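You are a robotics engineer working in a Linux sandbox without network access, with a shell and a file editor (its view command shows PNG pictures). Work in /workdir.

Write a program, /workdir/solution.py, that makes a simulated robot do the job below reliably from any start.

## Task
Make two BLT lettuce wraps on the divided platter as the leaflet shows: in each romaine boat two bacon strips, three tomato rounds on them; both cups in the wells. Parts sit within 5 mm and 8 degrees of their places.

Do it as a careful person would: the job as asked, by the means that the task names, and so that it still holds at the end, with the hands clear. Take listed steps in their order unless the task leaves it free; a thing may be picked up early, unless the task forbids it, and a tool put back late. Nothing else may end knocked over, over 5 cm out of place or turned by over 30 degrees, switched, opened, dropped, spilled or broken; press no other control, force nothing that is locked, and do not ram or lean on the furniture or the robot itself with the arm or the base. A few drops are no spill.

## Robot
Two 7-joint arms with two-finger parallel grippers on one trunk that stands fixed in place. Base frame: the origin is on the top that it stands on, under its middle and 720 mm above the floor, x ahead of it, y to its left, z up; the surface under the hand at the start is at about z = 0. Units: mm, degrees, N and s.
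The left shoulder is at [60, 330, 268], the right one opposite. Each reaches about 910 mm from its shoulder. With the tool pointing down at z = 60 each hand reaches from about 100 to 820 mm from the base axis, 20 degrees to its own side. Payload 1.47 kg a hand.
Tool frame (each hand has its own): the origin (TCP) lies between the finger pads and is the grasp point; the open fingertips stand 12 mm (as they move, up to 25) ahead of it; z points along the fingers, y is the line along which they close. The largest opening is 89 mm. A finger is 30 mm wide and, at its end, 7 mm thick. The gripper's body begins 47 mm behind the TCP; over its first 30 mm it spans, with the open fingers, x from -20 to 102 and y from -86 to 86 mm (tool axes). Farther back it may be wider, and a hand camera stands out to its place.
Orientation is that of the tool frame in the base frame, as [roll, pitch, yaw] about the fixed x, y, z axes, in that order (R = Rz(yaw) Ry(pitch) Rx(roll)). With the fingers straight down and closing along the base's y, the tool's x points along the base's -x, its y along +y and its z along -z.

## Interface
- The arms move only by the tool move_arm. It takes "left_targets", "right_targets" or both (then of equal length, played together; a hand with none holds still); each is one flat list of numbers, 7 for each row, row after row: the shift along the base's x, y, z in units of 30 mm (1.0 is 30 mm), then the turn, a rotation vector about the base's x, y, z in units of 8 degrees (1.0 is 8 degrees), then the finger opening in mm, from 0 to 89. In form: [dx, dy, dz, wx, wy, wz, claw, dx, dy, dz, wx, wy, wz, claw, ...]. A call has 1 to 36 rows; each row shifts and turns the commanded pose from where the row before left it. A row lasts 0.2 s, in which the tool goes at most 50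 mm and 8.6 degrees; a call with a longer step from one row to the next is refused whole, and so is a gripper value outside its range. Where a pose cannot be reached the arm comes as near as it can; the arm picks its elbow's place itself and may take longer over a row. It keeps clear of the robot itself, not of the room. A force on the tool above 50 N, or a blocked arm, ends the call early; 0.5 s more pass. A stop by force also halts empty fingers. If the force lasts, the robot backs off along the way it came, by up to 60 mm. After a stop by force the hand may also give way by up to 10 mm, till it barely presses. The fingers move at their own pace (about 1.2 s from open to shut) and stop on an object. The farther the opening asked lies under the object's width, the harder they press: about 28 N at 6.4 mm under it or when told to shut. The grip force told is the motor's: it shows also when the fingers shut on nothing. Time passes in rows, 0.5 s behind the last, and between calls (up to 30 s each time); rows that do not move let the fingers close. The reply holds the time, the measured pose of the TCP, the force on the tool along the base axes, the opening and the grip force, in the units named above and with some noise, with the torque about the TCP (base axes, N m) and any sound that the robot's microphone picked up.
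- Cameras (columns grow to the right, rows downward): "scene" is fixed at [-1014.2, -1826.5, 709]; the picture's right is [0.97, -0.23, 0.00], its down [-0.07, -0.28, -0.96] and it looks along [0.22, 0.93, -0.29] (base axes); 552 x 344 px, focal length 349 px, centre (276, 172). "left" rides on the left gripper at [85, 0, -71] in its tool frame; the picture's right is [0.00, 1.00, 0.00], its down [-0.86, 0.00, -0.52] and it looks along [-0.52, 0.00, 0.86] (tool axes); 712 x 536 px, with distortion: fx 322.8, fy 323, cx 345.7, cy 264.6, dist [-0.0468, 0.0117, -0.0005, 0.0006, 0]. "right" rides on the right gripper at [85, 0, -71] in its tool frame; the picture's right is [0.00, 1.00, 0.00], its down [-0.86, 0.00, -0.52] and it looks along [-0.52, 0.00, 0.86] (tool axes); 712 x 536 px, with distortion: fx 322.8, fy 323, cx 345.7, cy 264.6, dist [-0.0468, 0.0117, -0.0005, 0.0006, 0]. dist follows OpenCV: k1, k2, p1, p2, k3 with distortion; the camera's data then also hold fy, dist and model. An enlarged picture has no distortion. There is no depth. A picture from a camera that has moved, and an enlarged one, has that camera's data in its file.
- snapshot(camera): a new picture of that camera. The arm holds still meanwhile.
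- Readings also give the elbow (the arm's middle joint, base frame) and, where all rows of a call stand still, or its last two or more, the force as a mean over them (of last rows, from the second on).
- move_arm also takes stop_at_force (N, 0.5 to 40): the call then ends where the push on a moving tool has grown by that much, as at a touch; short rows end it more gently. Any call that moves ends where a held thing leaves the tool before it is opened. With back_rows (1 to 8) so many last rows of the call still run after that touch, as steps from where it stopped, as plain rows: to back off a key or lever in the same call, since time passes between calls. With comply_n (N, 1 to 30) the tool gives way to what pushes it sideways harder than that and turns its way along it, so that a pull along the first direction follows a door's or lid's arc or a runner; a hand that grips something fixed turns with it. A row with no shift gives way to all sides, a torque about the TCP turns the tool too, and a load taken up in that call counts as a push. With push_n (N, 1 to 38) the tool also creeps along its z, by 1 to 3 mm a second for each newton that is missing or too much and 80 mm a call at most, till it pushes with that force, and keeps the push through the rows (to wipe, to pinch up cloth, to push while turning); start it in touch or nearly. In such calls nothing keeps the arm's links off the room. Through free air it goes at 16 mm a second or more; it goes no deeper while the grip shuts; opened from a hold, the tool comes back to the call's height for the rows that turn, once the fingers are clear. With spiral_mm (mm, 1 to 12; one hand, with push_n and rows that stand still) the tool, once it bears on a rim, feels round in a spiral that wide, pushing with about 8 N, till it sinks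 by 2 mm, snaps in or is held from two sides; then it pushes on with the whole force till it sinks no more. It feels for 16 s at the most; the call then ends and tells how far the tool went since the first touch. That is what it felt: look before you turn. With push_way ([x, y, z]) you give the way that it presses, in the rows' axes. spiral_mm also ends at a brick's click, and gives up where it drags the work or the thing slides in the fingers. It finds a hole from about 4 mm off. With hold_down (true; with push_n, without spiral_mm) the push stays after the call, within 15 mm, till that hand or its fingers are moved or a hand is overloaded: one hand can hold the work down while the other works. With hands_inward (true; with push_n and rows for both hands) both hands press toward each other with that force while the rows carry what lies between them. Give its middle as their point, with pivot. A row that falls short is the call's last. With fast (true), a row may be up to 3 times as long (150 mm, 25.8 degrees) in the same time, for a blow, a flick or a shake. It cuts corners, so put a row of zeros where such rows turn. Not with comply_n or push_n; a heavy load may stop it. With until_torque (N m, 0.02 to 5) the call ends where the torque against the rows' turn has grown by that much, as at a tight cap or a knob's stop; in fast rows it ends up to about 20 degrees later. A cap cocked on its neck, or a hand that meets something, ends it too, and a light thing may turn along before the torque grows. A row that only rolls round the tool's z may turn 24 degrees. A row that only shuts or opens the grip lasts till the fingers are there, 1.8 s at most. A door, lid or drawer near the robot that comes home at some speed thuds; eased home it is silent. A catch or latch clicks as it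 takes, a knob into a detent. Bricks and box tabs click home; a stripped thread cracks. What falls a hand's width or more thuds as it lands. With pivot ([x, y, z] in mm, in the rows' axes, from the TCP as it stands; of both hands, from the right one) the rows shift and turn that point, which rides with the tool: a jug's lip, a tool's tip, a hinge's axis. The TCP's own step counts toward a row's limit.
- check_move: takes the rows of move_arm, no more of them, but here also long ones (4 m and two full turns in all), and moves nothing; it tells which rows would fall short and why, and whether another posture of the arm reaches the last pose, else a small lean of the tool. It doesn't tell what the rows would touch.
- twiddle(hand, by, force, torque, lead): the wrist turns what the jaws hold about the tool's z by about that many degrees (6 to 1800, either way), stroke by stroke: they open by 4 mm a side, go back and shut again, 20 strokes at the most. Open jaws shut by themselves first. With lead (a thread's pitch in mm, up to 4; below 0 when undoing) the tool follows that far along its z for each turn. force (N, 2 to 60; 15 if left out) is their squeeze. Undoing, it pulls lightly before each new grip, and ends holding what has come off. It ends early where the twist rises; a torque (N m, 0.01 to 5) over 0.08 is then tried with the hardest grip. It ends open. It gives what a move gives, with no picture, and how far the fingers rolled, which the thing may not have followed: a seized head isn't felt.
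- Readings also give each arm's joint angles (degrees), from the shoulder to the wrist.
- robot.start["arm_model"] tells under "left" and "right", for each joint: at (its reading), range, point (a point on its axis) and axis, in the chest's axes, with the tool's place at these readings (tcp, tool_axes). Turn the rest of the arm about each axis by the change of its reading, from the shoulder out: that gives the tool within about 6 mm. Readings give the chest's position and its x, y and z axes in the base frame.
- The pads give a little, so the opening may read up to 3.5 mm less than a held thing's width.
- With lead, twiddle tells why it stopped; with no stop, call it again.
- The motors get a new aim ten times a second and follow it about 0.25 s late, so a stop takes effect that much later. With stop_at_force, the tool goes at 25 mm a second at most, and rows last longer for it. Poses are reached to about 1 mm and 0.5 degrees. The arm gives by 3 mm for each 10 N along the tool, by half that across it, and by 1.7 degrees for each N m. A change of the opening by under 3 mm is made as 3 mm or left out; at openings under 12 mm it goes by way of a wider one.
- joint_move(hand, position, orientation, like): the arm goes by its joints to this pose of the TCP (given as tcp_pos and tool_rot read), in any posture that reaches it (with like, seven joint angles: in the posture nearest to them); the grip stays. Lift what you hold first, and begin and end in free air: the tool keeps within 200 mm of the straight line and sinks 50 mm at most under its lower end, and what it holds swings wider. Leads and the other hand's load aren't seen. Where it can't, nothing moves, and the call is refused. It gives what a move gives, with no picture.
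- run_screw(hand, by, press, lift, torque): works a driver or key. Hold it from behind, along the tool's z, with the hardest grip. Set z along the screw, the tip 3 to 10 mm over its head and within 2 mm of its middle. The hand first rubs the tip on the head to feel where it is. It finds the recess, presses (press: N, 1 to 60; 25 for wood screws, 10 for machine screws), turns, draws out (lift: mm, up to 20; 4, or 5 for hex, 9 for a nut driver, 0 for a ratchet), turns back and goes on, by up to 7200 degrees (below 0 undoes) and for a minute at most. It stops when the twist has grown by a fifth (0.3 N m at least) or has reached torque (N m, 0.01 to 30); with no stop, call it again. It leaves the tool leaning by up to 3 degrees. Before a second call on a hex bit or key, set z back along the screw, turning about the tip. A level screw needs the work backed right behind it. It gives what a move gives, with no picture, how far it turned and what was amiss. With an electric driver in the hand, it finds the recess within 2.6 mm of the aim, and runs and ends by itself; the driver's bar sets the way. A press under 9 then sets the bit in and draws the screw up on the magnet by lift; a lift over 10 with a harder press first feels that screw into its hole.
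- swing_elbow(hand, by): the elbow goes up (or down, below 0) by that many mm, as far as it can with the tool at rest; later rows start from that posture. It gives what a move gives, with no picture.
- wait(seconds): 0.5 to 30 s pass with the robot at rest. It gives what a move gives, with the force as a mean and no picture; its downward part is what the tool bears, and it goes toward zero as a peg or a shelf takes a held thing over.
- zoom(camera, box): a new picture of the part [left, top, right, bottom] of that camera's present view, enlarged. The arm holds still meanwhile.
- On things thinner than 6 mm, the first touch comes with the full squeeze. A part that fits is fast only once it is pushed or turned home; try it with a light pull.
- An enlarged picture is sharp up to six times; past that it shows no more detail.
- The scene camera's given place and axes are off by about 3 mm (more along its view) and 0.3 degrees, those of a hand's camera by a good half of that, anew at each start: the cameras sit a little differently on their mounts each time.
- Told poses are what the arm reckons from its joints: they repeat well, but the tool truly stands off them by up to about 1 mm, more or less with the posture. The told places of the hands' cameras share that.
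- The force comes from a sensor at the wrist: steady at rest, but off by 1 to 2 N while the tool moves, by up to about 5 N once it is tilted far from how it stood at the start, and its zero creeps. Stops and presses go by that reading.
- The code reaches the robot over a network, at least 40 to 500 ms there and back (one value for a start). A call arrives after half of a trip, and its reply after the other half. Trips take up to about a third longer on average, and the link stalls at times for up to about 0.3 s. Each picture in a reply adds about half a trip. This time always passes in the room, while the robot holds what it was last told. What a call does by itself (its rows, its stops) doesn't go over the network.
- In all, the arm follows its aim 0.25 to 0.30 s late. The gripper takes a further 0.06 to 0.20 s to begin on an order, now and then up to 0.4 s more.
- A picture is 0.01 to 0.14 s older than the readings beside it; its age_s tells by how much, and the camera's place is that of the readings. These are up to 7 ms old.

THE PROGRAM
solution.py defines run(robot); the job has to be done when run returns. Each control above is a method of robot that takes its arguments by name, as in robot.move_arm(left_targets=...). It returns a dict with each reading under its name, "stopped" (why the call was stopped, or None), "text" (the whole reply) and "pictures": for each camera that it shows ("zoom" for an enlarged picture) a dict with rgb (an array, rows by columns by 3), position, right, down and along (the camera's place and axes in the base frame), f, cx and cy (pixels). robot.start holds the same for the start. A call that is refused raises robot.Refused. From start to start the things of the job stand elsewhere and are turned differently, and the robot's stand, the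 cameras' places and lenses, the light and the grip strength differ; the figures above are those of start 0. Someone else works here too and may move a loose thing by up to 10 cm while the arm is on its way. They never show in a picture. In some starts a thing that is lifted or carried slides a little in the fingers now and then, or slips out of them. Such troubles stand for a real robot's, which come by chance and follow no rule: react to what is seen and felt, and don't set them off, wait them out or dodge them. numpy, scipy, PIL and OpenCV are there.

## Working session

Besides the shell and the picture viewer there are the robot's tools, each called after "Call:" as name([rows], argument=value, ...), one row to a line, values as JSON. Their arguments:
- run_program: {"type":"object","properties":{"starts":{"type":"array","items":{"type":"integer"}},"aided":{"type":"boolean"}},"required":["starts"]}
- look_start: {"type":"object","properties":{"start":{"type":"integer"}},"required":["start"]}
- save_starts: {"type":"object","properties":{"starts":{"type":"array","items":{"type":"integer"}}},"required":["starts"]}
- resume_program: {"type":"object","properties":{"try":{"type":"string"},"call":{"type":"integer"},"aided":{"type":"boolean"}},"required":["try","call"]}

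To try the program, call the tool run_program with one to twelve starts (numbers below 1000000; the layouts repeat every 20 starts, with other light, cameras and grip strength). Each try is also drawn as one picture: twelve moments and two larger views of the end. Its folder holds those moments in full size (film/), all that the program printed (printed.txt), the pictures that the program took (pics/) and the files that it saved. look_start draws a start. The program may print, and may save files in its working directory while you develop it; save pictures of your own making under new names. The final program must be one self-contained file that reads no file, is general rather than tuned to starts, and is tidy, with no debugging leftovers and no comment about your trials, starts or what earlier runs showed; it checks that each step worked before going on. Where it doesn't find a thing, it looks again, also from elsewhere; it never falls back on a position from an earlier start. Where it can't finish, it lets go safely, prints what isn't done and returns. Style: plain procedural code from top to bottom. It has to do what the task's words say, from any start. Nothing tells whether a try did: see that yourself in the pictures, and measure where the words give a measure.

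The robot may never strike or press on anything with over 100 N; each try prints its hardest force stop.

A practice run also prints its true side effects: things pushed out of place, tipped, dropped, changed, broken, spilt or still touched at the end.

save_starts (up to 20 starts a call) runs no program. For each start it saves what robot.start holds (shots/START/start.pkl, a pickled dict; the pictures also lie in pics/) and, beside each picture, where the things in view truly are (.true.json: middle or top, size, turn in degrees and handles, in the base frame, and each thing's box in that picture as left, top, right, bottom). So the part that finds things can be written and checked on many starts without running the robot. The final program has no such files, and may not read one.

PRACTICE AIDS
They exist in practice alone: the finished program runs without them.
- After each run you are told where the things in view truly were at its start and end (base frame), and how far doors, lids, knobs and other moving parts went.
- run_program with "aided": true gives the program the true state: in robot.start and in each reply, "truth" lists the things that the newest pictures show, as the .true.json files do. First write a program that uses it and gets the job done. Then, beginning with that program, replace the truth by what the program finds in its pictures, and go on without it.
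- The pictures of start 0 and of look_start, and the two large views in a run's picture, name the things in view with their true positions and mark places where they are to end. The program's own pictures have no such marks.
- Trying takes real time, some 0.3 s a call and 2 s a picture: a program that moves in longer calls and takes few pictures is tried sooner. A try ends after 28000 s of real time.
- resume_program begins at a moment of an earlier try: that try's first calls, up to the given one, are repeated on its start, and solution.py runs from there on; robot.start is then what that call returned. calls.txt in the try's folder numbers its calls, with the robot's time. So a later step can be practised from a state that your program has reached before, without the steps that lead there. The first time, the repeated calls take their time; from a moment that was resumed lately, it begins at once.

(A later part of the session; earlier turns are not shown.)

```bash
cd /workdir && cat act.py
```

```text
# ---------------------------------------------------------------- moving

SIDE = {"left": 1, "right": -1}
FINGERS_DOWN = np.diag([-1.0, 1.0, -1.0])
ROBOT = {}  # the robot, its last reply, and each hand's ordered opening


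class Setback(Exception):
    """A step didn't work as planned; the hand is cleared and the step begun anew."""


def reading(hand, name):
    return ROBOT["reply"][f"{hand}_{name}"]


def tool(hand):
    rot = Rotation.from_euler("xyz", reading(hand, "tool_rot"), degrees=True).as_matrix()
    return np.array(reading(hand, "tcp_pos"), float), rot


def pointing_down(yaw, pitch=0.0):
    """The tool with its camera looking toward `yaw`; a pitch makes the camera look steeper."""
    return turn([0, 0, yaw]) @ turn([0, pitch, 0]) @ FINGERS_DOWN


def yaw_of(rot):
    return heading_of(rot @ FINGERS_DOWN)


def column(hand):
    """Where the arm's own upright column stands."""
    return np.array(ROBOT["robot"].start["arm_model"][hand]["point"][0][:2], float)


def radius(hand, position):
    return np.linalg.norm(position[..., :2] - column(hand), axis=-1)


def bearing(hand, position):
    dx, dy = position[:2] - column(hand)
    return np.degrees(np.arctan2(dy, dx))


def twist(hand, pose):
    """How far the wrist is rolled from the middle of its range, at which the camera faces the column."""
    return wrap(yaw_of(pose[1]) - bearing(hand, pose[0]) - 180)


def rows_along(hand, goals, step):
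    """Rows along straight lines through the goals, rolling the wrist the way that its joint allows."""
    pos, rot = tool(hand)
    wrist = SIDE[hand] * reading(hand, "joint angles")[6]
    rows = []
    for goal_pos, goal_rot in goals:
        yaw, goal_yaw = yaw_of(rot), yaw_of(goal_rot)
        spin = wrap(goal_yaw - yaw)
        wrist += spin - wrap(bearing(hand, goal_pos) - bearing(hand, pos))
        if abs(wrist) > 190 and abs(spin) > 20:
            spin, wrist = spin - 360 * np.sign(wrist), wrist - 360 * np.sign(wrist)
        lean = turn([0, 0, -yaw]) @ rot
        tip_over = turn_of(turn([0, 0, -goal_yaw]) @ goal_rot @ lean.T)
        count = int(np.ceil(max(1, np.linalg.norm(goal_pos - pos) / step,
                                np.hypot(spin, np.linalg.norm(tip_over)) / 8)))
        for part in np.arange(1, count + 1) / count:
            next_rot = turn([0, 0, yaw + spin * part]) @ turn(tip_over * part) @ lean
            rows.append([*(goal_pos - pos) / count / 30, *turn_of(next_rot @ rot.T) / 8, ROBOT[hand]])
            rot = next_rot
        pos = goal_pos
    return rows


def play(hand, rows, **options):
    """Plays the rows. Returns True if they ended at a touch that was asked for."""
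    for first in range(0, len(rows), 36):
        targets = [float(value) for row in rows[first:first + 36] for value in row]
        ROBOT["reply"] = ROBOT["robot"].move_arm(**{f"{hand}_targets": targets}, **options)
        stopped = ROBOT["reply"]["stopped"]
        if stopped and "as was asked" in stopped:
            return True
        if stopped:
            raise Setback(stopped.split(";")[0])
    return False


def move(hand, *goals, opening=None, step=40, touch=None, within=3.0):
    """Moves through the goals. With `touch` it ends where it meets that force, and returns True then."""
    if opening is not None:
        ROBOT[hand] = opening
    if play(hand, rows_along(hand, goals, step), **({"stop_at_force": touch} if touch else {})):
        return True
    pos, rot = tool(hand)
    if max(np.linalg.norm(pos - goals[-1][0]), np.linalg.norm(turn_of(rot @ goals[-1][1].T))) > within:
        note("short", hand, pos, goals[-1][0], reading(hand, "joint angles"))  #dev
        raise Setback("the arm fell short")
    return False


def set_fingers(hand, opening, rests=1):
    ROBOT[hand] = opening
    play(hand, [[0, 0, 0, 0, 0, 0, opening]] * (1 + rests))


def rise(hand, height, **options):
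    pos, rot = tool(hand)
    if pos[2] < height:
        move(hand, (np.r_[pos[:2], height], rot), within=25, **options)


def in_reach(hand, *goals):
    targets = [float(value) for row in rows_along(hand, goals, 45) for value in row]
    return "every row is in reach" in ROBOT["robot"].check_move(**{f"{hand}_targets": targets})["text"]


def change_posture(hand, roll=0.0, wrist_over=False):
    """Takes the arm's plain posture, high over the table, or the one with the wrist turned over.

    With the wrist turned over the tool comes upright close to the arm's own column.
    """
    rise(hand, 150)
    pos, rot = tool(hand)
    direction = bearing(hand, pos)
    spot = np.r_[column(hand) + turn([0, 0, direction])[:2, 0] * np.clip(radius(hand, pos), 270, 340), 250]
    move(hand, (spot, pointing_down(yaw_of(rot))), within=200)
    roll_joint = SIDE[hand] * roll
    like = [-SIDE[hand] * direction, -35, 0, 140, 0, 70, roll_joint]
    if wrist_over:
        way = 1 if roll_joint >= 0 else -1
        like = [like[0], -15, 0, 130, 170 * way, -62, roll_joint - 172 * way]
    angles = Rotation.from_matrix(pointing_down(direction + 180 + roll)).as_euler("xyz", degrees=True)
    note("posture", hand, wrist_over, reading(hand, "joint angles"))  #dev
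    try:
        ROBOT["reply"] = ROBOT["robot"].joint_move(hand=hand, position=spot.tolist(), orientation=angles.tolist(),
                                                   like=[float(angle) for angle in like])
    except ROBOT["robot"].Refused as refusal:
        raise Setback(str(refusal))
    note("   ->", reading(hand, "joint angles"))  #dev


def posture_is_plain(hand):
    joints = reading(hand, "joint angles")
    return max(abs(joints[2]), abs(joints[4])) < 50


def travel(hand, goal, opening=None):
    """Takes the empty hand to a pose well above the table, in the plain posture."""
    rise(hand, 110)
    if abs(reading(hand, "joint angles")[4]) > 90:
        change_posture(hand)
    move(hand, goal, opening=opening, within=1000)
    if not posture_is_plain(hand) or np.linalg.norm(tool(hand)[0] - goal[0]) > 15:
        change_posture(hand)
        move(hand, goal, within=60)


def park(hand):
    travel(hand, (np.array([300.0, SIDE[hand] * 480, 260]), pointing_down(180)))


def look(hand):
    picture = ROBOT["robot"].snapshot(camera=hand)
    keep(picture, hand)  #dev
    return make_view(picture["pictures"][hand], hand, tool(hand), reading(hand, "gripper_width"))


def overview(hand, x, y):
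    travel(hand, (np.array([x, y, 270.0]), pointing_down(180, 15)), opening=89)
    return look(hand)


# ---------------------------------------------------------------- the platter

PLATTER = {}  # its pose as each hand measures it


def platter_in(view):
    """The platter's pose, if the picture shows it."""
    fits = [fit("platter", rough, [view], [10, 10, 0.1, 0.05, 0.05, 5]) for rough in search("platter", view)[:2]]
    pose, quality = max(fits, key=lambda result: result[1], default=(None, 0))
    note("platter", pose, quality)  #dev
    return pose if quality > 0.88 else None


def find_platter(hand):
    for x in (370, 300, 440):
        for y in (60, -80, 200, 340):
            pose = platter_in(overview(hand, x, SIDE[hand] * y))
            if pose is not None:
                return pose
    raise Setback("the platter isn't to be seen")


def calibrate(hand, pose):
    """Finds the camera's true mount and its colour cast from three views of the empty platter."""
    views = []
    for roll in (-100, 0, 100):
        rot = pointing_down(bearing(hand, pose[0]) + 180 + roll, 12)
        travel(hand, (np.r_[pose[0][:2] + 10 * rot[:2, 0], 190], rot), opening=89)
        views.append(look(hand))
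    pose, quality = fit("platter", pose, views, [20, 20, 0.1, 0.05, 0.05, 5], with_mount=True)
    note("calibrated", hand, pose, quality, MOUNT[hand])  #dev
    if quality < 0.8:
        MOUNT[hand] = np.zeros(6)
        raise Setback("the views of the platter don't agree")
    floor = carried(pose, [(a, b, -1) for a in range(-90, 91, 10) for b in (-120, -100, -80, 80, 100, 120)])
    colours = np.vstack([sample(view["log"], project(view, floor)[None])[0] for view in views])
    seen = np.hstack([sample(view["free"], project(view, floor)[None])[0] for view in views]) > 0.9
    colours = colours[seen & (colours.max(axis=1) < np.log(252))]
    if len(colours) > 20:
        CAST[hand] = np.median(colours - colours[:, 1:2], axis=0)
    PLATTER[hand] = pose


def follow_platter(hand, view):
    """Checks in a picture that the platter is where it was, and follows it if it has slid a little."""
    pose, quality = fit("platter", PLATTER[hand], [view], [3, 3, 0.1, 0.05, 0.05, 1.5])
    slid = np.linalg.norm(carried(pose, SHAPE["platter"]) - carried(PLATTER[hand], SHAPE["platter"]), axis=1).max()
    note("follow %.2f %.2f" % (quality, slid), pose[0] - PLATTER[hand][0])  #dev
    if quality > 0.45 and slid > 1.8:
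        PLATTER[hand] = pose
    return quality > 0.45


def leaflet_overlap(hand, points):
    """How deep points reach into the room that is left free for the leaflet, leaning behind the platter."""
    a, b, z = ((points - PLATTER[hand][0]) @ PLATTER[hand][1]).T
    return max(0.0, np.minimum(a - 155 - 0.65 * z, 340 - abs(b)).max())


def on_platter(hand, position, margin=10):
    a, b, _ = PLATTER[hand][1].T @ (position - PLATTER[hand][0]).T
    return (abs(a) < 113 + margin) & (abs(b) < 147 + margin)


# ---------------------------------------------------------------- picking up

# Half the height, the openings to come down with, to grip and to let go, and the grip force wanted.
HALF_HEIGHT = {"boat": 13, "bacon": 2, "tomato": 4, "pickle": 16.5, "sauce": 16.5}
OPEN = {"boat": 89, "bacon": 36, "tomato": 49, "pickle": 70, "sauce": 70}
SHUT = {"boat": 77.5, "bacon": 25.5, "tomato": 34.5, "pickle": 54, "sauce": 54}
LET_GO = {"boat": 89, "bacon": 31, "tomato": 44, "pickle": 64, "sauce": 64}
SQUEEZE = {"boat": (3, 6.5), "bacon": (1.5, 6), "tomato": (1.5, 5.5), "pickle": (3, 20), "sauce": (3, 20)}
LONG = ("boat", "bacon")
FLAT = ("bacon", "tomato")
CLOSE_IN = 200  # nearer to the column than this, the plain posture can't hold the tool upright
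HAND_CORNERS = np.array([(x, y, z) for x in (-20, 115) for y in (-86, 86) for z in (-47, -90)])


def grip_point(kind, pose):
    """Where the TCP is to be: a boat is held toward its stem, where it fits the fingers, a cup by its rim."""
    if kind == "boat":
        return carried(pose, [-55, 0, 7])
    if kind in FLAT:
        return pose[0] + [0, 0, tip_ahead(SHUT[kind]) - HALF_HEIGHT[kind] + 0.5]
    return carried(pose, [0, 0, 15]) + [0, 0, 9]


def loose_parts(hand, kind, view, placed):
    """The parts of that kind in a picture that aren't in their places yet."""
    found = []
    ignored = [compose(PLATTER[hand], pose) for pose in placed]
    for rough in search(kind, view, ignored):
        pose, quality = fit(kind, rough, [view], [10, 10, 2, 8, 8, 8], reaches=(12, 6, 3, 2))
        known = any(np.linalg.norm(pose[0][:2] - other[0][:2]) < 10 for other in ignored)
        note("  seen", kind, pose, quality, known)  #dev
        if quality > 0.55 and not known and radius(hand, pose[0]) < 680:
            found.append(pose)
    return found


def find_part(hand, kind, placed, first_at=None):
    """Looks from one place after another for a part. Returns its pose and the picture that shows it."""
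    x, y = PLATTER[hand][0][:2]
    spots = [(x + ahead, y + SIDE[hand] * aside) for ahead in (60, -10, 130) for aside in (310, 190, 430, 0, 550, -150)]
    for spot in ([] if first_at is None else [first_at]) + spots:
        view = overview(hand, *spot)
        found = [pose for pose in loose_parts(hand, kind, view, placed)
                 if not leaflet_overlap(hand, pose[0][None] * [1, 1, 0])]
        if found:
            return min(found, key=lambda pose: (not on_platter(hand, pose[0]), needs_moving_out(hand, kind, pose),
                                                np.linalg.norm(pose[0][:2] - spot))), view
    return None, None


def needs_moving_out(hand, kind, pose):
    """Whether a part lies too near the column or too aslant to be taken straight to its place."""
    return radius(hand, grip_point(kind, pose)) < CLOSE_IN or (kind not in LONG and tilt_of(pose[1]) > 11)


def choose_yaw(hand, kind, pose, view, avoid):
    """The turn of the hand that leaves most room for the fingers and suits the arm."""
    point = grip_point(kind, pose)
    grid, _, clutter = clutter_plan(view, pose[0][2] + HALF_HEIGHT[kind] / 2)
    pads = [(x, side * (OPEN[kind] / 2 + y), 0) for x in range(-16, 17, 4) for y in (2, 5, 8, 11) for side in (-1, 1)]
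    costs = {}
    for yaw in [heading_of(pose[1]), heading_of(pose[1]) + 180] if kind in LONG else range(0, 360, 10):
        grasp = point, pointing_down(yaw)
        cells = (carried(grasp, pads)[:, :2] - grid[0, 0]) / CELL
        roll = abs(twist(hand, grasp))
        cost = 100 * sample(clutter, cells[None, :, ::-1]).mean() + abs(wrap(yaw - 180)) / 12
        cost += 5 * leaflet_overlap(hand, carried(grasp, HAND_CORNERS)) + 5 * max(0, roll - 140)
        cost += sum(30 * np.cos(np.radians(yaw - tried)) ** 8 for tried in avoid)
        if radius(hand, point) < CLOSE_IN:
            cost += max(0, roll - 40) + 3 * max(0, 10 - roll)
        if kind not in LONG and tilt_of(pose[1]) > 8:
            cost += 300 * abs(pose[1][:, 2] @ grasp[1][:, 1])
        costs[yaw] = cost
    return min(costs, key=costs.get)


def grasp_pose(hand, kind, pose, yaw, lean):
    """The tool's pose for the grip, square to a long part, and leaning toward the column by `lean`."""
    point, rot = grip_point(kind, pose), pointing_down(yaw)
    if kind in LONG:
        end = 0 if abs(wrap(yaw - heading_of(pose[1]))) < 90 else 180
        square = pose[1] if 4 < tilt_of(pose[1]) < 25 else turn([0, 0, heading_of(pose[1])])
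        rot = square @ pointing_down(end)
    leaning = turn(turn([0, 0, bearing(hand, point)])[:, 1] * lean) @ rot
    return point + (rot - leaning)[:, 2] * (tip_ahead(SHUT[kind]) if kind in FLAT else 9), leaning


def lowest_tip(pose, opening):
    return carried(pose, [(x, y, tip_ahead(opening)) for x in (-15, 15)
                          for y in (-opening / 2 - 7, opening / 2 + 7)])[:, 2].min()


def with_tips_at(pose, opening, height):
    return raised(pose, height - lowest_tip(pose, opening))


def measure_again(hand, kind, pose, views):
    """Adds a picture from where the hand is, and refines the part's pose with it."""
    views.append(look(hand))
    pose, _ = fit(kind, pose, views, [10, 10, 6, 10, 10, 8])
    alone, quality = fit(kind, pose, views[-1:], [1, 1, 0.5, 2, 2, 1], reaches=(2.5,))
    note("measured", kind, pose, quality, off=(kind, pose))  #dev
    if quality < 0.5:
        raise Setback(f"the {kind} isn't where it was seen")
    return pose


def come_down_round(hand, kind, pose, yaw, views):
    """Lowers the open fingers round a part, looking again on the way. Returns the part's pose."""
    opening, half, lean = OPEN[kind], HALF_HEIGHT[kind], 0
    grasp = grasp_pose(hand, kind, pose, yaw, lean)
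    if radius(hand, grasp[0]) < CLOSE_IN:
        change_posture(hand, twist(hand, grasp), wrist_over=True)
        while lean < 20 and not in_reach(hand, raised(grasp, 80), raised(grasp, -4)):
            lean += 4
            grasp = grasp_pose(hand, kind, pose, yaw, lean)
        note("lean", lean)  #dev
    above = with_tips_at(grasp, opening, max(60, pose[0][2] + half + 35))
    move(hand, raised(above, 60), above, opening=opening, within=8)
    pose = measure_again(hand, kind, pose, views)
    top = pose[0][2] + half + SHAPE[kind][:, 1].max() * np.sin(np.radians(tilt_of(pose[1])))
    grasp = grasp_pose(hand, kind, pose, yaw, lean)
    if move(hand, with_tips_at(grasp, opening, top + 7), step=4, touch=3):
        raise Setback(f"something is in the way over the {kind}")
    pose = measure_again(hand, kind, pose, views)
    grasp = grasp_pose(hand, kind, pose, yaw, lean)
    move(hand, with_tips_at(grasp, opening, top + 5), step=4)
    if kind not in FLAT:
        if move(hand, grasp, step=1.5, touch=2.5):
            raise Setback(f"a finger met the {kind} or its neighbour")
        return pose
    touched = move(hand, with_tips_at(grasp, opening, pose[0][2] - half - 3), step=1, touch=2)
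    ground = lowest_tip(tool(hand), opening)
    note("ground %.1f" % ground, touched)  #dev
    if ground > pose[0][2] + half:
        raise Setback(f"a finger met the {kind} or its neighbour")
    if touched:
        move(hand, raised(tool(hand), 0.3 + tip_ahead(SHUT[kind]) - tip_ahead(opening)))
        if tilt_of(pose[1]) < 8 and abs(ground + half - pose[0][2]) < 3:
            pose = level([*pose[0][:2], ground + half - 0.2], heading_of(pose[1]))
    return pose


def close_gently(hand, kind):
    """Grips just hard enough: the food dents easily."""
    low, high = SQUEEZE[kind]
    opening = SHUT[kind]
    for _ in range(3):
        set_fingers(hand, opening, rests=3)
        force = reading(hand, "finger_force")
        note("grip", kind, opening, reading(hand, "gripper_width"), force)  #dev
        if low <= force <= high:
            return
        set_fingers(hand, opening + 5)
        opening += 0.8 if force > high else -0.8
    raise Setback(f"the fingers have no proper hold on the {kind}")


def measure_held(hand, kind, held, doubt):
    """The held part's pose in the tool frame, from a new picture. Returns it with the picture."""
    view = look(hand)
    in_tool = dict(view, camera=relative(tool(hand), view["camera"]))
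    held, quality = fit(kind, held, [in_tool], doubt)
    note("held", kind, held[0], turn_of(held[1] @ FINGERS_DOWN)[:2], quality, reading(hand, "finger_force"), off=(kind, compose(tool(hand), held)))  #dev
    if quality < 0.45:
        raise Setback(f"the {kind} isn't between the fingers")
    return held, view


def pick_up(hand, kind, pose, view, tried):
    """Grips a part. Returns its pose in the tool frame."""
    yaw = choose_yaw(hand, kind, pose, view, tried)
    tried.append(yaw)
    note("PICK", kind, pose, yaw)  #dev
    pose = come_down_round(hand, kind, pose, yaw, [view])
    close_gently(hand, kind)
    position, rot = relative(tool(hand), pose)
    return measure_held(hand, kind, (position * [1, 0, 1], rot), [3, 1, 0.5, 2, 3, 2])[0]


# ---------------------------------------------------------------- setting down

IN_HAND_DOUBT = [1.0, 0.5, 3, 1.5, 6, 1.5]  # a held part may slide or sag between the pads


def tool_pose_for(kind, held, target, yaw):
    """The tool's pose that has the held part level at the target, with the hand turned about as `yaw`."""
    rot = pointing_down(yaw)
    normal = rot @ held[1][:, 2]
    axis = np.cross(normal * np.sign(normal[2]), [0, 0, 1])
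    tilt = tilt_of(rot @ held[1])
    if tilt > (2 if kind == "boat" else 5):
        rot = turn(axis / np.linalg.norm(axis) * min(tilt, 15)) @ rot
    if kind in LONG:
        off = wrap(heading_of(target[1]) - heading_of(rot @ held[1]))
        rot = turn([0, 0, off if kind == "boat" else wrap(2 * off) / 2]) @ rot
    return target[0] - rot @ held[0], rot


def carry(hand, kind, held, goal):
    """Lifts the held part clear of everything on the table and brings it over the goal."""
    clear = 65 if kind == "boat" else 50
    start = tool(hand)
    height = clear + HALF_HEIGHT[kind] - (start[1] @ held[0])[2]
    lifted = np.r_[start[0][:2], max(height, start[0][2] + 15)], start[1]
    move(hand, raised(start, 10), step=5)
    move(hand, lifted, (np.r_[goal[0][:2], height], goal[1]), step=30)


def let_go(hand, kind):
    set_fingers(hand, LET_GO[kind], rests=2)
    move(hand, raised(tool(hand), 25), step=8, within=8)


def free_spot(hand, kind, pose, view):
    """A bare spot near a part, on a board if there is one, where the plain posture reaches well."""
    grid, uv, clutter = clutter_plan(view, 8)
    room = depth_inside(kind, heading_of(pose[1]), margin=20) > -14
    cost = 3000 * (1 - mean_under(1 - clutter, room)) + np.linalg.norm(grid - pose[0][:2], axis=2)
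    cost += 120 * mean_under(sample(colour_map(view, "wood"), uv), room)
    grip_offset = grip_point(kind, pose)[:2] - pose[0][:2]
    points = np.c_[grid.reshape(-1, 2), np.zeros(cost.size)]
    cost[(radius(hand, grid + grip_offset) < CLOSE_IN + 15) | on_platter(hand, points, 40).reshape(cost.shape)] = np.inf
    note("spot", grid[np.unravel_index(cost.argmin(), cost.shape)], cost.min())  #dev
    return level([*grid[np.unravel_index(cost.argmin(), cost.shape)], 8 + HALF_HEIGHT[kind]], heading_of(pose[1]))


def lower_and_let_go(hand, kind, goal):
    """Lowers the held part till it meets what is under it, whatever height that has."""
    if not move(hand, raised(goal, 8), step=4, touch=3):
        move(hand, raised(goal, -12), step=1, touch=2)
    let_go(hand, kind)


def move_out(hand, kind, held, spot):
    """Lays the held part flat on a spot, from where it can be taken anew."""
    yaw = yaw_of(tool(hand)[1])
    if kind not in LONG:
        yaw += wrap(bearing(hand, spot[0]) - bearing(hand, tool(hand)[0]))
    goal = tool_pose_for(kind, held, spot, yaw)
    carry(hand, kind, held, goal)
    lower_and_let_go(hand, kind, goal)


def set_down(hand, kind, held, aim):
    """Brings the held part to `aim`, a pose on the platter, and lets it go there."""
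    def goal():
        pose = tool_pose_for(kind, held, compose(PLATTER[hand], aim), heading_of(PLATTER[hand][1]) + 180)
        # Food is let go just above its bed, so that the fingers stay off the boat's sloping walls.
        tips = {"bacon": 22.5, "tomato": 17}.get(kind, 8)
        return raised(pose, max(0, tips - lowest_tip(pose, SHUT[kind])))

    carry(hand, kind, held, goal())
    held, view = measure_held(hand, kind, held, IN_HAND_DOUBT)
    if not follow_platter(hand, view):
        note("PLATTER NOT SEEN")  #dev
    move(hand, raised(goal(), 25), raised(goal(), 12), step=10)
    held, _ = measure_held(hand, kind, held, IN_HAND_DOUBT)
    move(hand, raised(goal(), 8), step=4)
    touched = move(hand, raised(goal(), 0 if kind in FLAT else -1.5), step=1.3, touch=2.5)
    note("down", touched, tool(hand)[0] - goal()[0], reading(hand, "force"), reading(hand, "joint angles"))  #dev
    let_go(hand, kind)


# ---------------------------------------------------------------- the job

def plan(first_side):
    """The leaflet's places, in its order: kind, and position from the platter's middle."""
    lanes = [96 * first_side, -96 * first_side]
    places = [("boat", (0, -b, 12)) for b in lanes]
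    places += [("bacon", (3, b + side * 14, 4)) for b in lanes for side in (1, -1)]
    places += [("tomato", (a, b, 10)) for b in lanes for a in (3, -38, 44)]
    return places + [("pickle", (52, 0, 15.5)), ("sauce", (-52, 0, 15.5))]


def aim_for(kind, place, done):
    """Where to set a part: at its place, in line with its boat, and just clear of its neighbours."""
    aim = np.array(place, float)
    for (other_kind, other_place), pose in done.items():
        apart = aim - other_place
        if other_kind == "boat" and kind in FLAT and abs(apart[1]) < 30:
            aim[:2] += (carried(pose, apart) - aim)[:2] / 2
            if kind == "bacon":
                aim[1] += 0.8 * np.sign(apart[1])
    axis, gap = {"bacon": (1, 29.3), "tomato": (0, 42.3)}.get(kind, (0, 0))
    for (other_kind, _), pose in done.items():
        apart = aim - pose[0]
        if other_kind == kind and np.linalg.norm(apart[:2]) < gap:
            aim[axis] += np.sign(apart[axis]) * min(gap - abs(apart[axis]), 2.5)
    return level(aim)


def measure_placed(hand, kind, place):
    """A part's pose on the platter, near its place; None if it isn't there."""
    for ahead, aside in ((15, 0), (-25, -40), (40, 40)):
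        spot = carried(PLATTER[hand], [place[0] / 2 + ahead, 0.8 * place[1] + aside, 150])
        rise(hand, 110)
        move(hand, (spot, pointing_down(heading_of(PLATTER[hand][1]) + 180, 10)), opening=89, within=20)
        view = look(hand)
        follow_platter(hand, view)
        pose, quality = fit(kind, compose(PLATTER[hand], level(place)), [view], [5, 5, 0.5, 3, 3, 5])
        note("placed", kind, relative(PLATTER[hand], pose)[0] - place, heading_of(relative(PLATTER[hand], pose)[1]), tilt_of(pose[1]), quality, off=(kind, pose), true_place=place)  #dev
        if quality > 0.65:
            return relative(PLATTER[hand], pose)
    return None


def sits_well(kind, place, pose):
    if pose is None:
        return False
    turned = abs(heading_of(pose[1])) if kind in LONG else 0
    return np.linalg.norm(pose[0][:2] - place[:2]) < (2.5 if kind == "boat" else 3.8) \
        and turned < (2.5 if kind == "boat" else 6) and tilt_of(pose[1]) < 7


def clear_hand(hand, kind):
    """After a setback: lays down what the hand may still hold, and lifts the hand."""
    if reading(hand, "finger_force") > 1.2 and reading(hand, "gripper_width") > SHUT[kind] - 5:
        pos, rot = tool(hand)
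        move(hand, (np.r_[pos[:2], 18], rot), step=1.5, touch=2, within=100)
    if ROBOT[hand] < LET_GO[kind]:
        set_fingers(hand, LET_GO[kind])
    rise(hand, 110, step=15)


def fill_place(hand, kind, place, done):
    """Gets a part of that kind to the place. Returns its pose there, or None if that can't be done."""
    placed = [pose for (other_kind, _), pose in done.items() if other_kind == kind]
    first_at, tried = None, []
    for _ in range(8):
        try:
            pose, view = find_part(hand, kind, placed, first_at)
            if pose is None:
                return None
            first_at = None
            held = pick_up(hand, kind, pose, view, tried)
            tried.clear()
            if needs_moving_out(hand, kind, pose) and not on_platter(hand, pose[0]):
                move_out(hand, kind, held, free_spot(hand, kind, pose, view))
                continue
            set_down(hand, kind, held, aim_for(kind, place, done))
            pose = measure_placed(hand, kind, place)
            if sits_well(kind, place, pose):
                return pose
            raise Setback(f"the {kind} doesn't sit in its place")
        except Setback as setback:
            print(f"{kind}: {setback}; trying again")
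            first_at = np.clip(tool(hand)[0][:2] + [50, 0], [320, -650], [430, 650])
            clear_hand(hand, kind)
    return None


def run(robot):
    ROBOT.update(robot=robot, reply=robot.start, left=89, right=89)
    park("left")
    calibrate("right", find_platter("right"))
    park("right")
    calibrate("left", PLATTER["right"])
    done, hand = {}, "left"
    for kind, place in plan(1):
        if hand != ("right" if kind in FLAT else "left"):
            park(hand)
            hand = "right" if kind in FLAT else "left"
        pose = fill_place(hand, kind, place, done)
        if pose is None:
            print("not done:", kind, place)
            break
        done[kind, place] = pose
    overview(hand, PLATTER[hand][0][0] + 40, PLATTER[hand][0][1])
    final()  #dev
```

```bash
cd /workdir && cat dev.py build.sh
```

```text
import pickle as _pk, time as _tm
_D = dict(n=0, truth=[], all={})
_NAME = {'boat': 'romaine boat', 'bacon': 'crisp bacon strip', 'tomato': 'roma tomato round', 'pickle': 'pickle cup', 'sauce': 'special sauce cup', 'platter': 'divided platter'}
def _f(a):
    if isinstance(a, tuple) and len(a) == 2 and np.shape(a[1]) == (3, 3):
        return '%s h%.0f t%.0f' % (_f(a[0]), heading_of(a[1]), tilt_of(a[1]))
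    if isinstance(a, (np.ndarray, list)):
        return '[' + ' '.join(('%.1f' if len(a) != 7 else '%.0f') % x for x in a) + ']'
    return '%.2f' % a if isinstance(a, (float, np.floating)) else str(a)
def note(*args, off=None, true_place=None):
    s = '%6.1f #%d ' % (ROBOT['reply']['t'], _D['n']) + ' '.join(_f(a) for a in args)
    T = [t for t in _D['truth'] if off and t['name'] == _NAME[off[0]]]
    if T:
        t = min(T, key=lambda t: np.linalg.norm(off[1][0] - t['centre']))
        s += ' | err %s t%d' % (_f(off[1][0] - t['centre']), t['tilt'])
        P = [p for p in _D['truth'] if p['name'] == 'divided platter']
        if true_place and P:
            s += ' TRUE %s y%.0f' % (_f(relative(level(P[0]['centre'], P[0]['yaw'] + 90), level(t['centre']))[0] - true_place), t['yaw'])
    open('log.txt', 'a').write(s + '\n')
def keep(o, hand):
    _D['n'] += 1; _D['truth'] = o.get('truth', [])
    p = dict(o['pictures'][hand]); p['rgb'] = cv2.imencode('.png', p['rgb'])[1]
    _pk.dump(dict(pic=p, hand=hand, tool=tool(hand), w=reading(hand, 'gripper_width'), truth=_D['truth'], mount=MOUNT[hand], cast=CAST[hand], platter=PLATTER.get(hand)), open('k%03d.pkl' % _D['n'], 'wb'))
def final():
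    note('END cpu %.0f' % _tm.process_time())
_print = print
def print(*a):
    _print(*a); note('PRINT', *a)
#!/bin/bash
cd /workdir
if [ "$1" = final ]; then cat vis.py act.py | grep -v '#dev$' > solution.py; else cat vis.py act.py dev.py $2 > solution.py; fi
python3 -m py_compile solution.py && wc -l solution.py
```

```bash
cd /workdir && ./build.sh
```

```text
977 solution.py
```

Call:
run_program(starts=[7,12,1], aided=true)

```text
start 7: the program crashed; ended at 58 s after 31 calls; force stops 0; side effects: none; picture: runs/012_start7/film.png
truly, at the start (base frame, mm): romaine boat middle [382.0, 459.0, 21.0], turned -90.0 degrees; crisp bacon strip middle [377.0, -195.0, 18.0], turned 0.0 degrees; crisp bacon strip middle [439.0, -195.0, 18.0], turned 0.0 degrees; roma tomato round middle [237.0, -372.0, 12.0], turned 99.0 degrees; roma tomato round middle [319.0, -247.0, 12.0], turned -90.0 degrees; roma tomato round middle [317.0, -301.0, 12.0], turned -90.0 degrees; romaine boat middle [382.0, 337.0, 21.0], turned -90.0 degrees; crisp bacon strip middle [377.0, -335.0, 18.0], turned 0.0 degrees; crisp bacon strip middle [439.0, -335.0, 18.0], turned 0.0 degrees; roma tomato round middle [317.0, -373.0, 12.0], turned -90.0 degrees; roma tomato round middle [226.0, -174.0, 12.0], turned 162.0 degrees; roma tomato round middle [248.0, -307.0, 12.0], turned -139.0 degrees; pickle cup middle [248.0, 273.0, 25.0], turned -90.0 degrees; lettuce wrap leaflet middle [599.0, -16.0, 133.0], turned -89.0 degrees; divided platter middle [335.0, 50.0, 7.0], turned -90.0 degrees; green prep board middle [350.0, 365.0, 4.0], turned -90.0 degrees
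truly, at the end (base frame, mm): romaine boat middle [382.0, 459.0, 21.0], turned -90.0 degrees; crisp bacon strip middle [377.0, -195.0, 18.0], turned 0.0 degrees; crisp bacon strip middle [439.0, -195.0, 18.0], turned 0.0 degrees; roma tomato round middle [237.0, -372.0, 12.0], turned 99.0 degrees; roma tomato round middle [319.0, -247.0, 12.0], turned -90.0 degrees; roma tomato round middle [317.0, -301.0, 12.0], turned -90.0 degrees; romaine boat middle [382.0, 337.0, 21.0], turned -90.0 degrees; crisp bacon strip middle [377.0, -335.0, 18.0], turned 0.0 degrees; crisp bacon strip middle [439.0, -335.0, 18.0], turned 0.0 degrees; roma tomato round middle [317.0, -373.0, 12.0], turned -90.0 degrees; roma tomato round middle [226.0, -174.0, 12.0], turned 162.0 degrees; roma tomato round middle [248.0, -307.0, 12.0], turned -139.0 degrees; green prep board middle [350.0, 365.0, 4.0], turned -90.0 degrees; bacon rack board middle [345.0, -265.0, 8.0], turned -90.0 degrees; lettuce wrap leaflet middle [599.0, -16.0, 133.0], turned -89.0 degrees; folded t-shirt middle [311.0, -692.0, 31.0], turned -89.0 degrees
Traceback (most recent call last):
  File "solution.py", line 933, in run
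    calibrate("right", find_platter("right"))
                       ~~~~~~~~~~~~^^^^^^^^^
  File "solution.py", line 533, in find_platter
    raise Setback("the platter isn't to be seen")
<run_path>.Setback: the platter isn't to be seen

start 12: the program ran to its end; ended at 251 s after 174 calls; force stops 0; side effects: none; picture: runs/012_start12/film.png
truly, at the start (base frame, mm): romaine boat middle [397.0, 374.0, 21.0], turned 92.0 degrees; crisp bacon strip middle [385.0, -331.0, 18.0], turned -9.0 degrees; crisp bacon strip middle [446.0, -341.0, 18.0], turned -9.0 degrees; roma tomato round middle [328.0, -265.0, 12.0], turned 3.0 degrees; roma tomato round middle [320.0, -355.0, 12.0], turned -99.0 degrees; roma tomato round middle [304.0, -478.0, 12.0], turned 146.0 degrees; romaine boat middle [441.0, 264.0, 21.0], turned -89.0 degrees; crisp bacon strip middle [362.0, -469.0, 18.0], turned -9.0 degrees; crisp bacon strip middle [423.0, -479.0, 18.0], turned -9.0 degrees; roma tomato round middle [227.0, -443.0, 12.0], turned -143.0 degrees; roma tomato round middle [247.0, -379.0, 12.0], turned -99.0 degrees; special sauce cup middle [248.0, 298.0, 25.0], turned -90.0 degrees; pickle cup middle [248.0, 173.0, 25.0], turned -90.0 degrees; lettuce wrap leaflet middle [615.0, -56.0, 133.0], turned -89.0 degrees; divided platter middle [335.0, -50.0, 7.0], turned -90.0 degrees; green prep board middle [350.0, 265.0, 4.0], turned -90.0 degrees
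truly, at the end (base frame, mm): romaine boat middle [334.0, 39.0, 19.0], turned -91.0 degrees; crisp bacon strip middle [385.0, -331.0, 18.0], turned -9.0 degrees; crisp bacon strip middle [446.0, -341.0, 18.0], turned -9.0 degrees; roma tomato round middle [328.0, -265.0, 12.0], turned 3.0 degrees; roma tomato round middle [320.0, -355.0, 12.0], turned -99.0 degrees; roma tomato round middle [304.0, -478.0, 12.0], turned 146.0 degrees; romaine boat middle [334.0, -144.0, 19.0], turned -90.0 degrees; crisp bacon strip middle [362.0, -469.0, 18.0], turned -9.0 degrees; crisp bacon strip middle [423.0, -479.0, 18.0], turned -9.0 degrees; roma tomato round middle [227.0, -443.0, 12.0], turned -143.0 degrees; roma tomato round middle [259.0, -308.0, 12.0], turned -99.0 degrees; roma tomato round middle [247.0, -379.0, 12.0], turned -99.0 degrees; special sauce cup middle [248.0, 298.0, 25.0], turned -90.0 degrees; pickle cup middle [248.0, 173.0, 25.0], turned -90.0 degrees; divided platter middle [335.0, -50.0, 7.0], turned -90.0 degrees; bacon rack board middle [342.0, -395.0, 8.0], turned -99.0 degrees
boat: the boat isn't where it was seen; trying again
boat: the boat doesn't sit in its place; trying again
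boat: a finger met the boat or its neighbour; trying again
boat: the boat doesn't sit in its place; trying again
boat: the arm fell short; trying again
boat: the arm fell short; trying again
boat: the boat doesn't sit in its place; trying again
boat: the boat doesn't sit in its place; trying again
not done: boat (0, 96, 12)

start 1: the program ran to its end; ended at 285 s after 172 calls; force stops 0; side effects: none; picture: runs/012_start1/film.png
truly, at the start (base frame, mm): romaine boat middle [392.0, 418.0, 20.0], turned 107.0 degrees; crisp bacon strip middle [327.0, -295.0, 18.0], turned 0.0 degrees; crisp bacon strip middle [389.0, -295.0, 18.0], turned 0.0 degrees; roma tomato round middle [234.0, -235.0, 12.0], turned 95.0 degrees; roma tomato round middle [263.0, -384.0, 12.0], turned 127.0 degrees; roma tomato round middle [260.0, -456.0, 12.0], turned 145.0 degrees; romaine boat middle [388.0, 229.0, 21.0], turned 95.0 degrees; crisp bacon strip middle [327.0, -435.0, 18.0], turned 0.0 degrees; crisp bacon strip middle [389.0, -435.0, 18.0], turned 0.0 degrees; roma tomato round middle [194.0, -477.0, 12.0], turned 155.0 degrees; roma tomato round middle [199.0, -293.0, 12.0], turned -90.0 degrees; roma tomato round middle [163.0, -365.0, 11.0], turned 115.0 degrees; lettuce wrap leaflet middle [555.0, -50.0, 133.0], turned -90.0 degrees; divided platter middle [285.0, -50.0, 7.0], turned -90.0 degrees; green prep board middle [300.0, 265.0, 4.0], turned -90.0 degrees; bacon rack board middle [295.0, -365.0, 8.0], turned -90.0 degrees
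truly, at the end (base frame, mm): romaine boat middle [284.0, 39.0, 19.0], turned -90.0 degrees; crisp bacon strip middle [327.0, -295.0, 18.0], turned 0.0 degrees; crisp bacon strip middle [389.0, -295.0, 18.0], turned 0.0 degrees; roma tomato round middle [234.0, -235.0, 12.0], turned 95.0 degrees; roma tomato round middle [263.0, -384.0, 12.0], turned 127.0 degrees; roma tomato round middle [260.0, -456.0, 12.0], turned 145.0 degrees; romaine boat middle [286.0, -146.0, 19.0], turned -91.0 degrees; crisp bacon strip middle [327.0, -435.0, 18.0], turned 0.0 degrees; crisp bacon strip middle [389.0, -435.0, 18.0], turned 0.0 degrees; roma tomato round middle [194.0, -477.0, 12.0], turned 155.0 degrees; roma tomato round middle [199.0, -293.0, 12.0], turned -90.0 degrees; roma tomato round middle [163.0, -365.0, 11.0], turned 115.0 degrees; special sauce cup middle [198.0, 298.0, 25.0], turned -90.0 degrees; pickle cup middle [158.0, 203.0, 23.0], turned -178.0 degrees; divided platter middle [285.0, -50.0, 7.0], turned -90.0 degrees; bacon rack board middle [295.0, -365.0, 8.0], turned -90.0 degrees
boat: the boat doesn't sit in its place; trying again
boat: the arm fell short; trying again
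boat: stopped in row 4 (left hand): the held thing left the tool; trying again
boat: a finger met the boat or its neighbour; trying again
boat: stopped in row 4 (left hand): the held thing left the tool; trying again
boat: the arm fell short; trying again
boat: the boat doesn't sit in its place; trying again
boat: the arm fell short; trying again
not done: boat (0, 96, 12)
```

```bash
cd /workdir; cat runs/012_start7/log.txt; echo; cut -c1-230 runs/012_start12/log.txt
```

```text
   6.2 #0 posture left False [-154 57 138 144 -34 85 3]
  10.2 #0    -> [-36 -39 3 147 2 72 -2]
  17.0 #1 platter [364.9 -263.7 7.0] h0 t0 0.65
  19.9 #2 platter [334.6 50.3 7.0] h0 t0 0.55
  23.5 #3 platter [364.8 -264.4 7.0] h0 t0 0.47
  26.4 #4 platter [364.8 -265.1 7.0] h0 t0 0.61
  30.2 #5 platter [363.8 -263.5 7.0] h-0 t0 0.48
  34.3 #5 posture right False [19 -33 34 138 19 71 42]
  36.0 #5    -> [54 -26 5 138 2 68 -2]
  38.2 #6 platter [327.9 -230.8 7.0] h-90 t0 0.57
  41.8 #7 platter [335.5 51.1 7.0] h0 t0 0.47
  44.5 #8 platter [364.0 -265.4 7.0] h0 t0 0.44
  48.0 #9 platter [365.7 -263.6 7.0] h-0 t0 0.71
  51.0 #10 platter [333.9 49.7 7.0] h-0 t0 0.44
  54.6 #11 platter [365.4 -264.4 7.0] h-0 t0 0.60
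  57.6 #12 platter [365.5 -265.2 7.0] h-0 t0 0.66

  10.4 #1 platter [337.2 -50.5 7.0] h-0 t0 1.00
  20.5 #4 calibrated right [336.0 -50.3 7.0] h-0 t0 1.00 [-0.3 0.5 0.3 -0.1 0.1 0.0]
  36.5 #7 calibrated left [334.0 -51.8 7.0] h-0 t0 0.99 [-0.1 -0.9 1.3 0.0 -0.0 -0.0]
  39.2 #8   seen boat [397.1 372.4 21.1] h-179 t3 0.88 False
  39.2 #8   seen boat [440.7 263.0 20.9] h1 t3 0.88 False
  39.2 #8 PICK boat [440.7 263.0 20.9] h1 t3 180.83
  41.8 #9 measured boat [440.7 263.0 22.7] h1 t3 0.88 | err [-0.3 -1.0 1.7] t0
  43.8 #10 measured boat [440.7 263.1 22.6] h1 t2 0.88 | err [-0.3 -0.9 1.6] t0
  50.9 #10 grip boat 77.50 80.00 3.30
  50.9 #11 held boat [55.1 -0.2 8.1] [0.5 2.3] 0.77 3.30 | err [0.5 -1.0 1.4] t0
  56.2 #12 held boat [55.1 -0.2 10.1] [-1.1 2.0] 0.82 2.60 | err [-0.9 -0.9 -0.0] t1
  56.2 #12 follow 0.57 3.22 [-0.8 2.9 -0.0]
  58.3 #13 held boat [55.1 -0.3 10.5] [-1.6 1.9] 0.82 2.40 | err [-1.3 -0.3 -0.4] t1
  61.8 #13 down True [-0.3 -0.6 0.3] [-0.1 -0.2 0.7] [87 29 -23 116 18 39 53]
  67.0 #14 follow 0.99 2.99 [1.1 -2.5 0.0]
  67.0 #14 placed boat [-1.6 1.8 0.0] -0.02 1.13 0.86 | err [-1.6 -1.6 0.0] t0 TRUE [-1.0 2.0 0.0] y-90
  70.8 #15   seen boat [397.1 372.4 21.1] h-179 t3 0.88 False
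  70.8 #15 PICK boat [397.1 372.4 21.1] h-179 t3 -178.56
  73.5 #16 measured boat [396.8 372.5 20.9] h-179 t4 0.07 | err [10.8 40.5 -0.1] t0
  73.5 #16 PRINT boat: the boat isn't where it was seen; trying again
  76.3 #17   seen boat [380.6 309.7 21.2] h-176 t3 0.89 False
  76.3 #17 PICK boat [380.6 309.7 21.2] h-176 t3 -175.58
  78.9 #18 measured boat [380.2 309.3 21.0] h-175 t2 0.88 | err [0.2 -1.7 0.0] t0
  81.5 #19 measured boat [380.2 309.2 21.3] h-176 t2 0.82 | err [0.2 -1.8 0.3] t0
  89.1 #19 grip boat 77.50 79.60 3.10
  89.1 #20 held boat [-56.1 0.7 7.8] [0.7 0.0] 0.83 3.10 | err [-0.2 -2.8 0.3] t0
  96.1 #21 held boat [-56.2 0.5 8.7] [0.8 0.9] 0.79 3.10 | err [0.9 -0.3 0.1] t1
  96.1 #21 follow 0.51 0.86 [-0.5 -0.3 0.0]
  98.1 #22 held boat [-56.3 0.4 8.7] [0.7 1.5] 0.83 2.60 | err [0.8 0.0 0.4] t1
 100.9 #22 down True [-0.0 0.2 2.8] [0.0 -0.5 -0.1] [143 -51 -96 146 -70 56 -80]
 110.2 #23 follow 0.85 1.15 [-0.4 -0.9 0.0]
 110.2 #23 placed boat [-3.0 -1.2 0.0] -1.86 1.51 0.86 | err [-1.6 -1.6 -0.0] t0 TRUE [-2.0 -1.0 0.0] y-92
 110.2 #23 PRINT boat: the boat doesn't sit in its place; trying again
 113.0 #23 posture left False [98 -40 -45 137 -28 75 68]
 115.2 #23    -> [35 -26 6 138 3 68 -3]
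 117.0 #24   seen boat [333.0 43.7 20.9] h-2 t3 0.85 False
 117.0 #24 PICK boat [333.0 43.7 20.9] h-2 t3 177.79
 119.8 #25 measured boat [332.9 43.9 20.6] h-2 t1 0.87 | err [-0.1 -1.1 1.6] t0
 122.0 #26 measured boat [332.8 44.0 20.6] h-2 t1 0.87 | err [-0.2 -1.0 1.6] t0
 127.3 #26 PRINT boat: a finger met the boat or its neighbour; trying again
 131.7 #27   seen boat [331.4 43.9 20.6] h-2 t7 0.82 False
 131.7 #27 PICK boat [331.4 43.9 20.6] h-2 t7 177.71
 134.2 #28 measured boat [332.0 44.1 21.0] h-2 t4 0.86 | err [-1.0 -0.9 2.0] t0
 136.6 #29 measured boat [332.0 44.2 20.9] h-2 t2 0.84 | err [-1.0 -0.8 1.9] t0
 143.9 #29 grip boat 77.50 80.40 5.60
 143.9 #30 held boat [55.4 -0.3 9.1] [2.0 1.1] 0.72 5.60 | err [-0.0 -0.9 1.7] t0
 146.2 #31 held boat [55.3 -0.2 11.7] [0.1 1.4] 0.80 2.80 | err [-0.2 -0.1 -0.9] t0
 146.2 #31 follow 0.69 7.08 [-0.5 -6.0 -0.0]
 148.3 #32 held boat [55.3 -0.3 12.6] [-0.6 1.2] 0.79 2.50 | err [-0.7 -0.6 -1.3] t0
 151.5 #32 down False [0.2 0.1 -1.1] [-0.1 -0.5 -0.1] [28 5 24 151 -5 25 55]
 157.0 #33 follow 0.86 6.51 [0.5 5.5 0.0]
 157.0 #33 placed boat [-0.8 -5.9 -0.0] -0.98 1.76 0.82 | err [-1.4 -0.8 -0.1] t0 TRUE [0.0 -7.0 0.0] y-91
 157.0 #33 PRINT boat: the boat doesn't sit in its place; trying again
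 158.6 #34   seen boat [335.6 37.5 20.9] h-1 t2 0.81 False
 158.6 #34 PICK boat [335.6 37.5 20.9] h-1 t2 178.57
 161.3 #35 measured boat [335.4 37.9 20.8] h-1 t1 0.83 | err [0.4 -1.1 1.8] t0
 163.5 #36 measured boat [335.2 38.1 21.0] h-1 t1 0.85 | err [0.2 -0.9 2.0] t0
 170.4 #36 grip boat 77.50 80.40 5.20
 170.4 #37 held boat [54.9 -0.1 8.9] [1.4 -0.4] 0.74 5.20 | err [-0.0 -0.7 1.8] t0
 171.6 #37 short left [279.9 38.2 36.3] [281.0 36.9 39.6] [27 4 25 151 -4 26 55]
 171.6 #37 PRINT boat: the arm fell short; trying again
 178.0 #38   seen boat [334.3 38.5 20.6] h-0 t5 0.79 False
 178.0 #38 PICK boat [334.3 38.5 20.6] h-0 t5 179.89
 180.4 #39 measured boat [334.8 38.6 20.6] h0 t3 0.87 | err [-1.2 -1.4 1.6] t0
 182.8 #40 measured boat [334.9 38.6 21.0] h0 t2 0.84 | err [-1.1 -1.4 2.0] t0
 190.1 #40 grip boat 77.50 80.00 5.20
 190.1 #41 held boat [55.6 -0.3 9.0] [1.5 0.5] 0.72 5.20 | err [-0.3 -1.2 1.8] t0
 191.3 #41 short left [279.0 38.7 36.4] [280.1 36.4 39.6] [26 4 27 151 -4 26 57]
 191.3 #41 PRINT boat: the arm fell short; trying again
 197.8 #42   seen boat [334.4 37.8 20.6] h0 t5 0.82 False
 197.8 #42 PICK boat [334.4 37.8 20.6] h0 t5 180.35
 200.2 #43 measured boat [334.8 37.9 21.1] h1 t2 0.85 | err [-1.2 -1.1 2.1] t0
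 202.6 #44 measured boat [334.8 38.0 21.0] h1 t2 0.85 | err [-1.2 -1.0 2.0] t0
 209.9 #44 grip boat 77.50 80.40 6.30
 209.9 #45 held boat [56.0 -0.2 6.8] [1.7 1.1] 0.70 6.30 | err [-0.7 -2.0 0.9] t1
 212.4 #46 held boat [56.0 -0.3 9.9] [-1.2 0.5] 0.79 2.70 | err [-0.0 -0.6 -0.1] t1
 212.4 #46 follow 0.67 4.49 [-0.7 -4.0 -0.0]
 214.4 #47 held boat [55.9 -0.4 10.2] [-1.6 0.5] 0.79 2.20 | err [-1.0 -0.6 -0.7] t1
 217.7 #47 down True [-0.5 0.3 1.1] [-0.4 0.1 0.1] [24 5 29 152 -5 24 55]
 222.8 #48 follow 0.86 4.74 [0.7 4.4 0.0]
 222.8 #48 placed boat [-2.2 -4.7 -0.0] -0.74 1.58 0.82 | err [-1.7 -1.3 -0.1] t0 TRUE [-1.0 -5.0 0.0] y-91
 222.8 #48 PRINT boat: the boat doesn't sit in its place; trying again
 224.6 #49   seen boat [333.8 39.2 20.9] h-1 t2 0.84 False
 224.6 #49 PICK boat [333.8 39.2 20.9] h-1 t2 178.63
 227.2 #50 measured boat [333.5 39.6 21.0] h-1 t1 0.83 | err [-0.5 -1.4 2.0] t0
 229.4 #51 measured boat [333.6 39.7 21.3] h-1 t1 0.87 | err [-0.4 -1.3 2.3] t0
 236.3 #51 grip boat 77.50 80.00 4.20
 236.3 #52 held boat [55.6 0.0 9.0] [1.9 1.0] 0.66 4.20 | err [0.5 -1.0 2.1] t0
 238.7 #53 held boat [55.5 -0.1 12.1] [-0.8 0.8] 0.82 2.60 | err [0.5 -0.8 -0.3] t0
 238.7 #53 follow 0.71 5.74 [-0.9 -5.6 -0.0]
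 240.7 #54 held boat [55.4 -0.2 12.7] [-1.3 0.2] 0.82 3.50 | err [0.0 -0.9 -1.2] t0
 243.7 #54 down False [-0.2 -0.6 -1.0] [-0.3 -0.4 -0.5] [23 5 29 151 -6 25 56]
 249.1 #55 follow 0.86 5.45 [0.8 5.3 0.0]
 249.1 #55 placed boat [-2.7 -6.4 -0.0] -0.58 1.65 0.81 | err [-2.3 -1.1 -0.1] t0 TRUE [-1.0 -7.0 0.0] y-91
 249.1 #55 PRINT boat: the boat doesn't sit in its place; trying again
 249.1 #55 PRINT not done: boat (0, 96, 12)
 250.7 #56 END cpu 11
```

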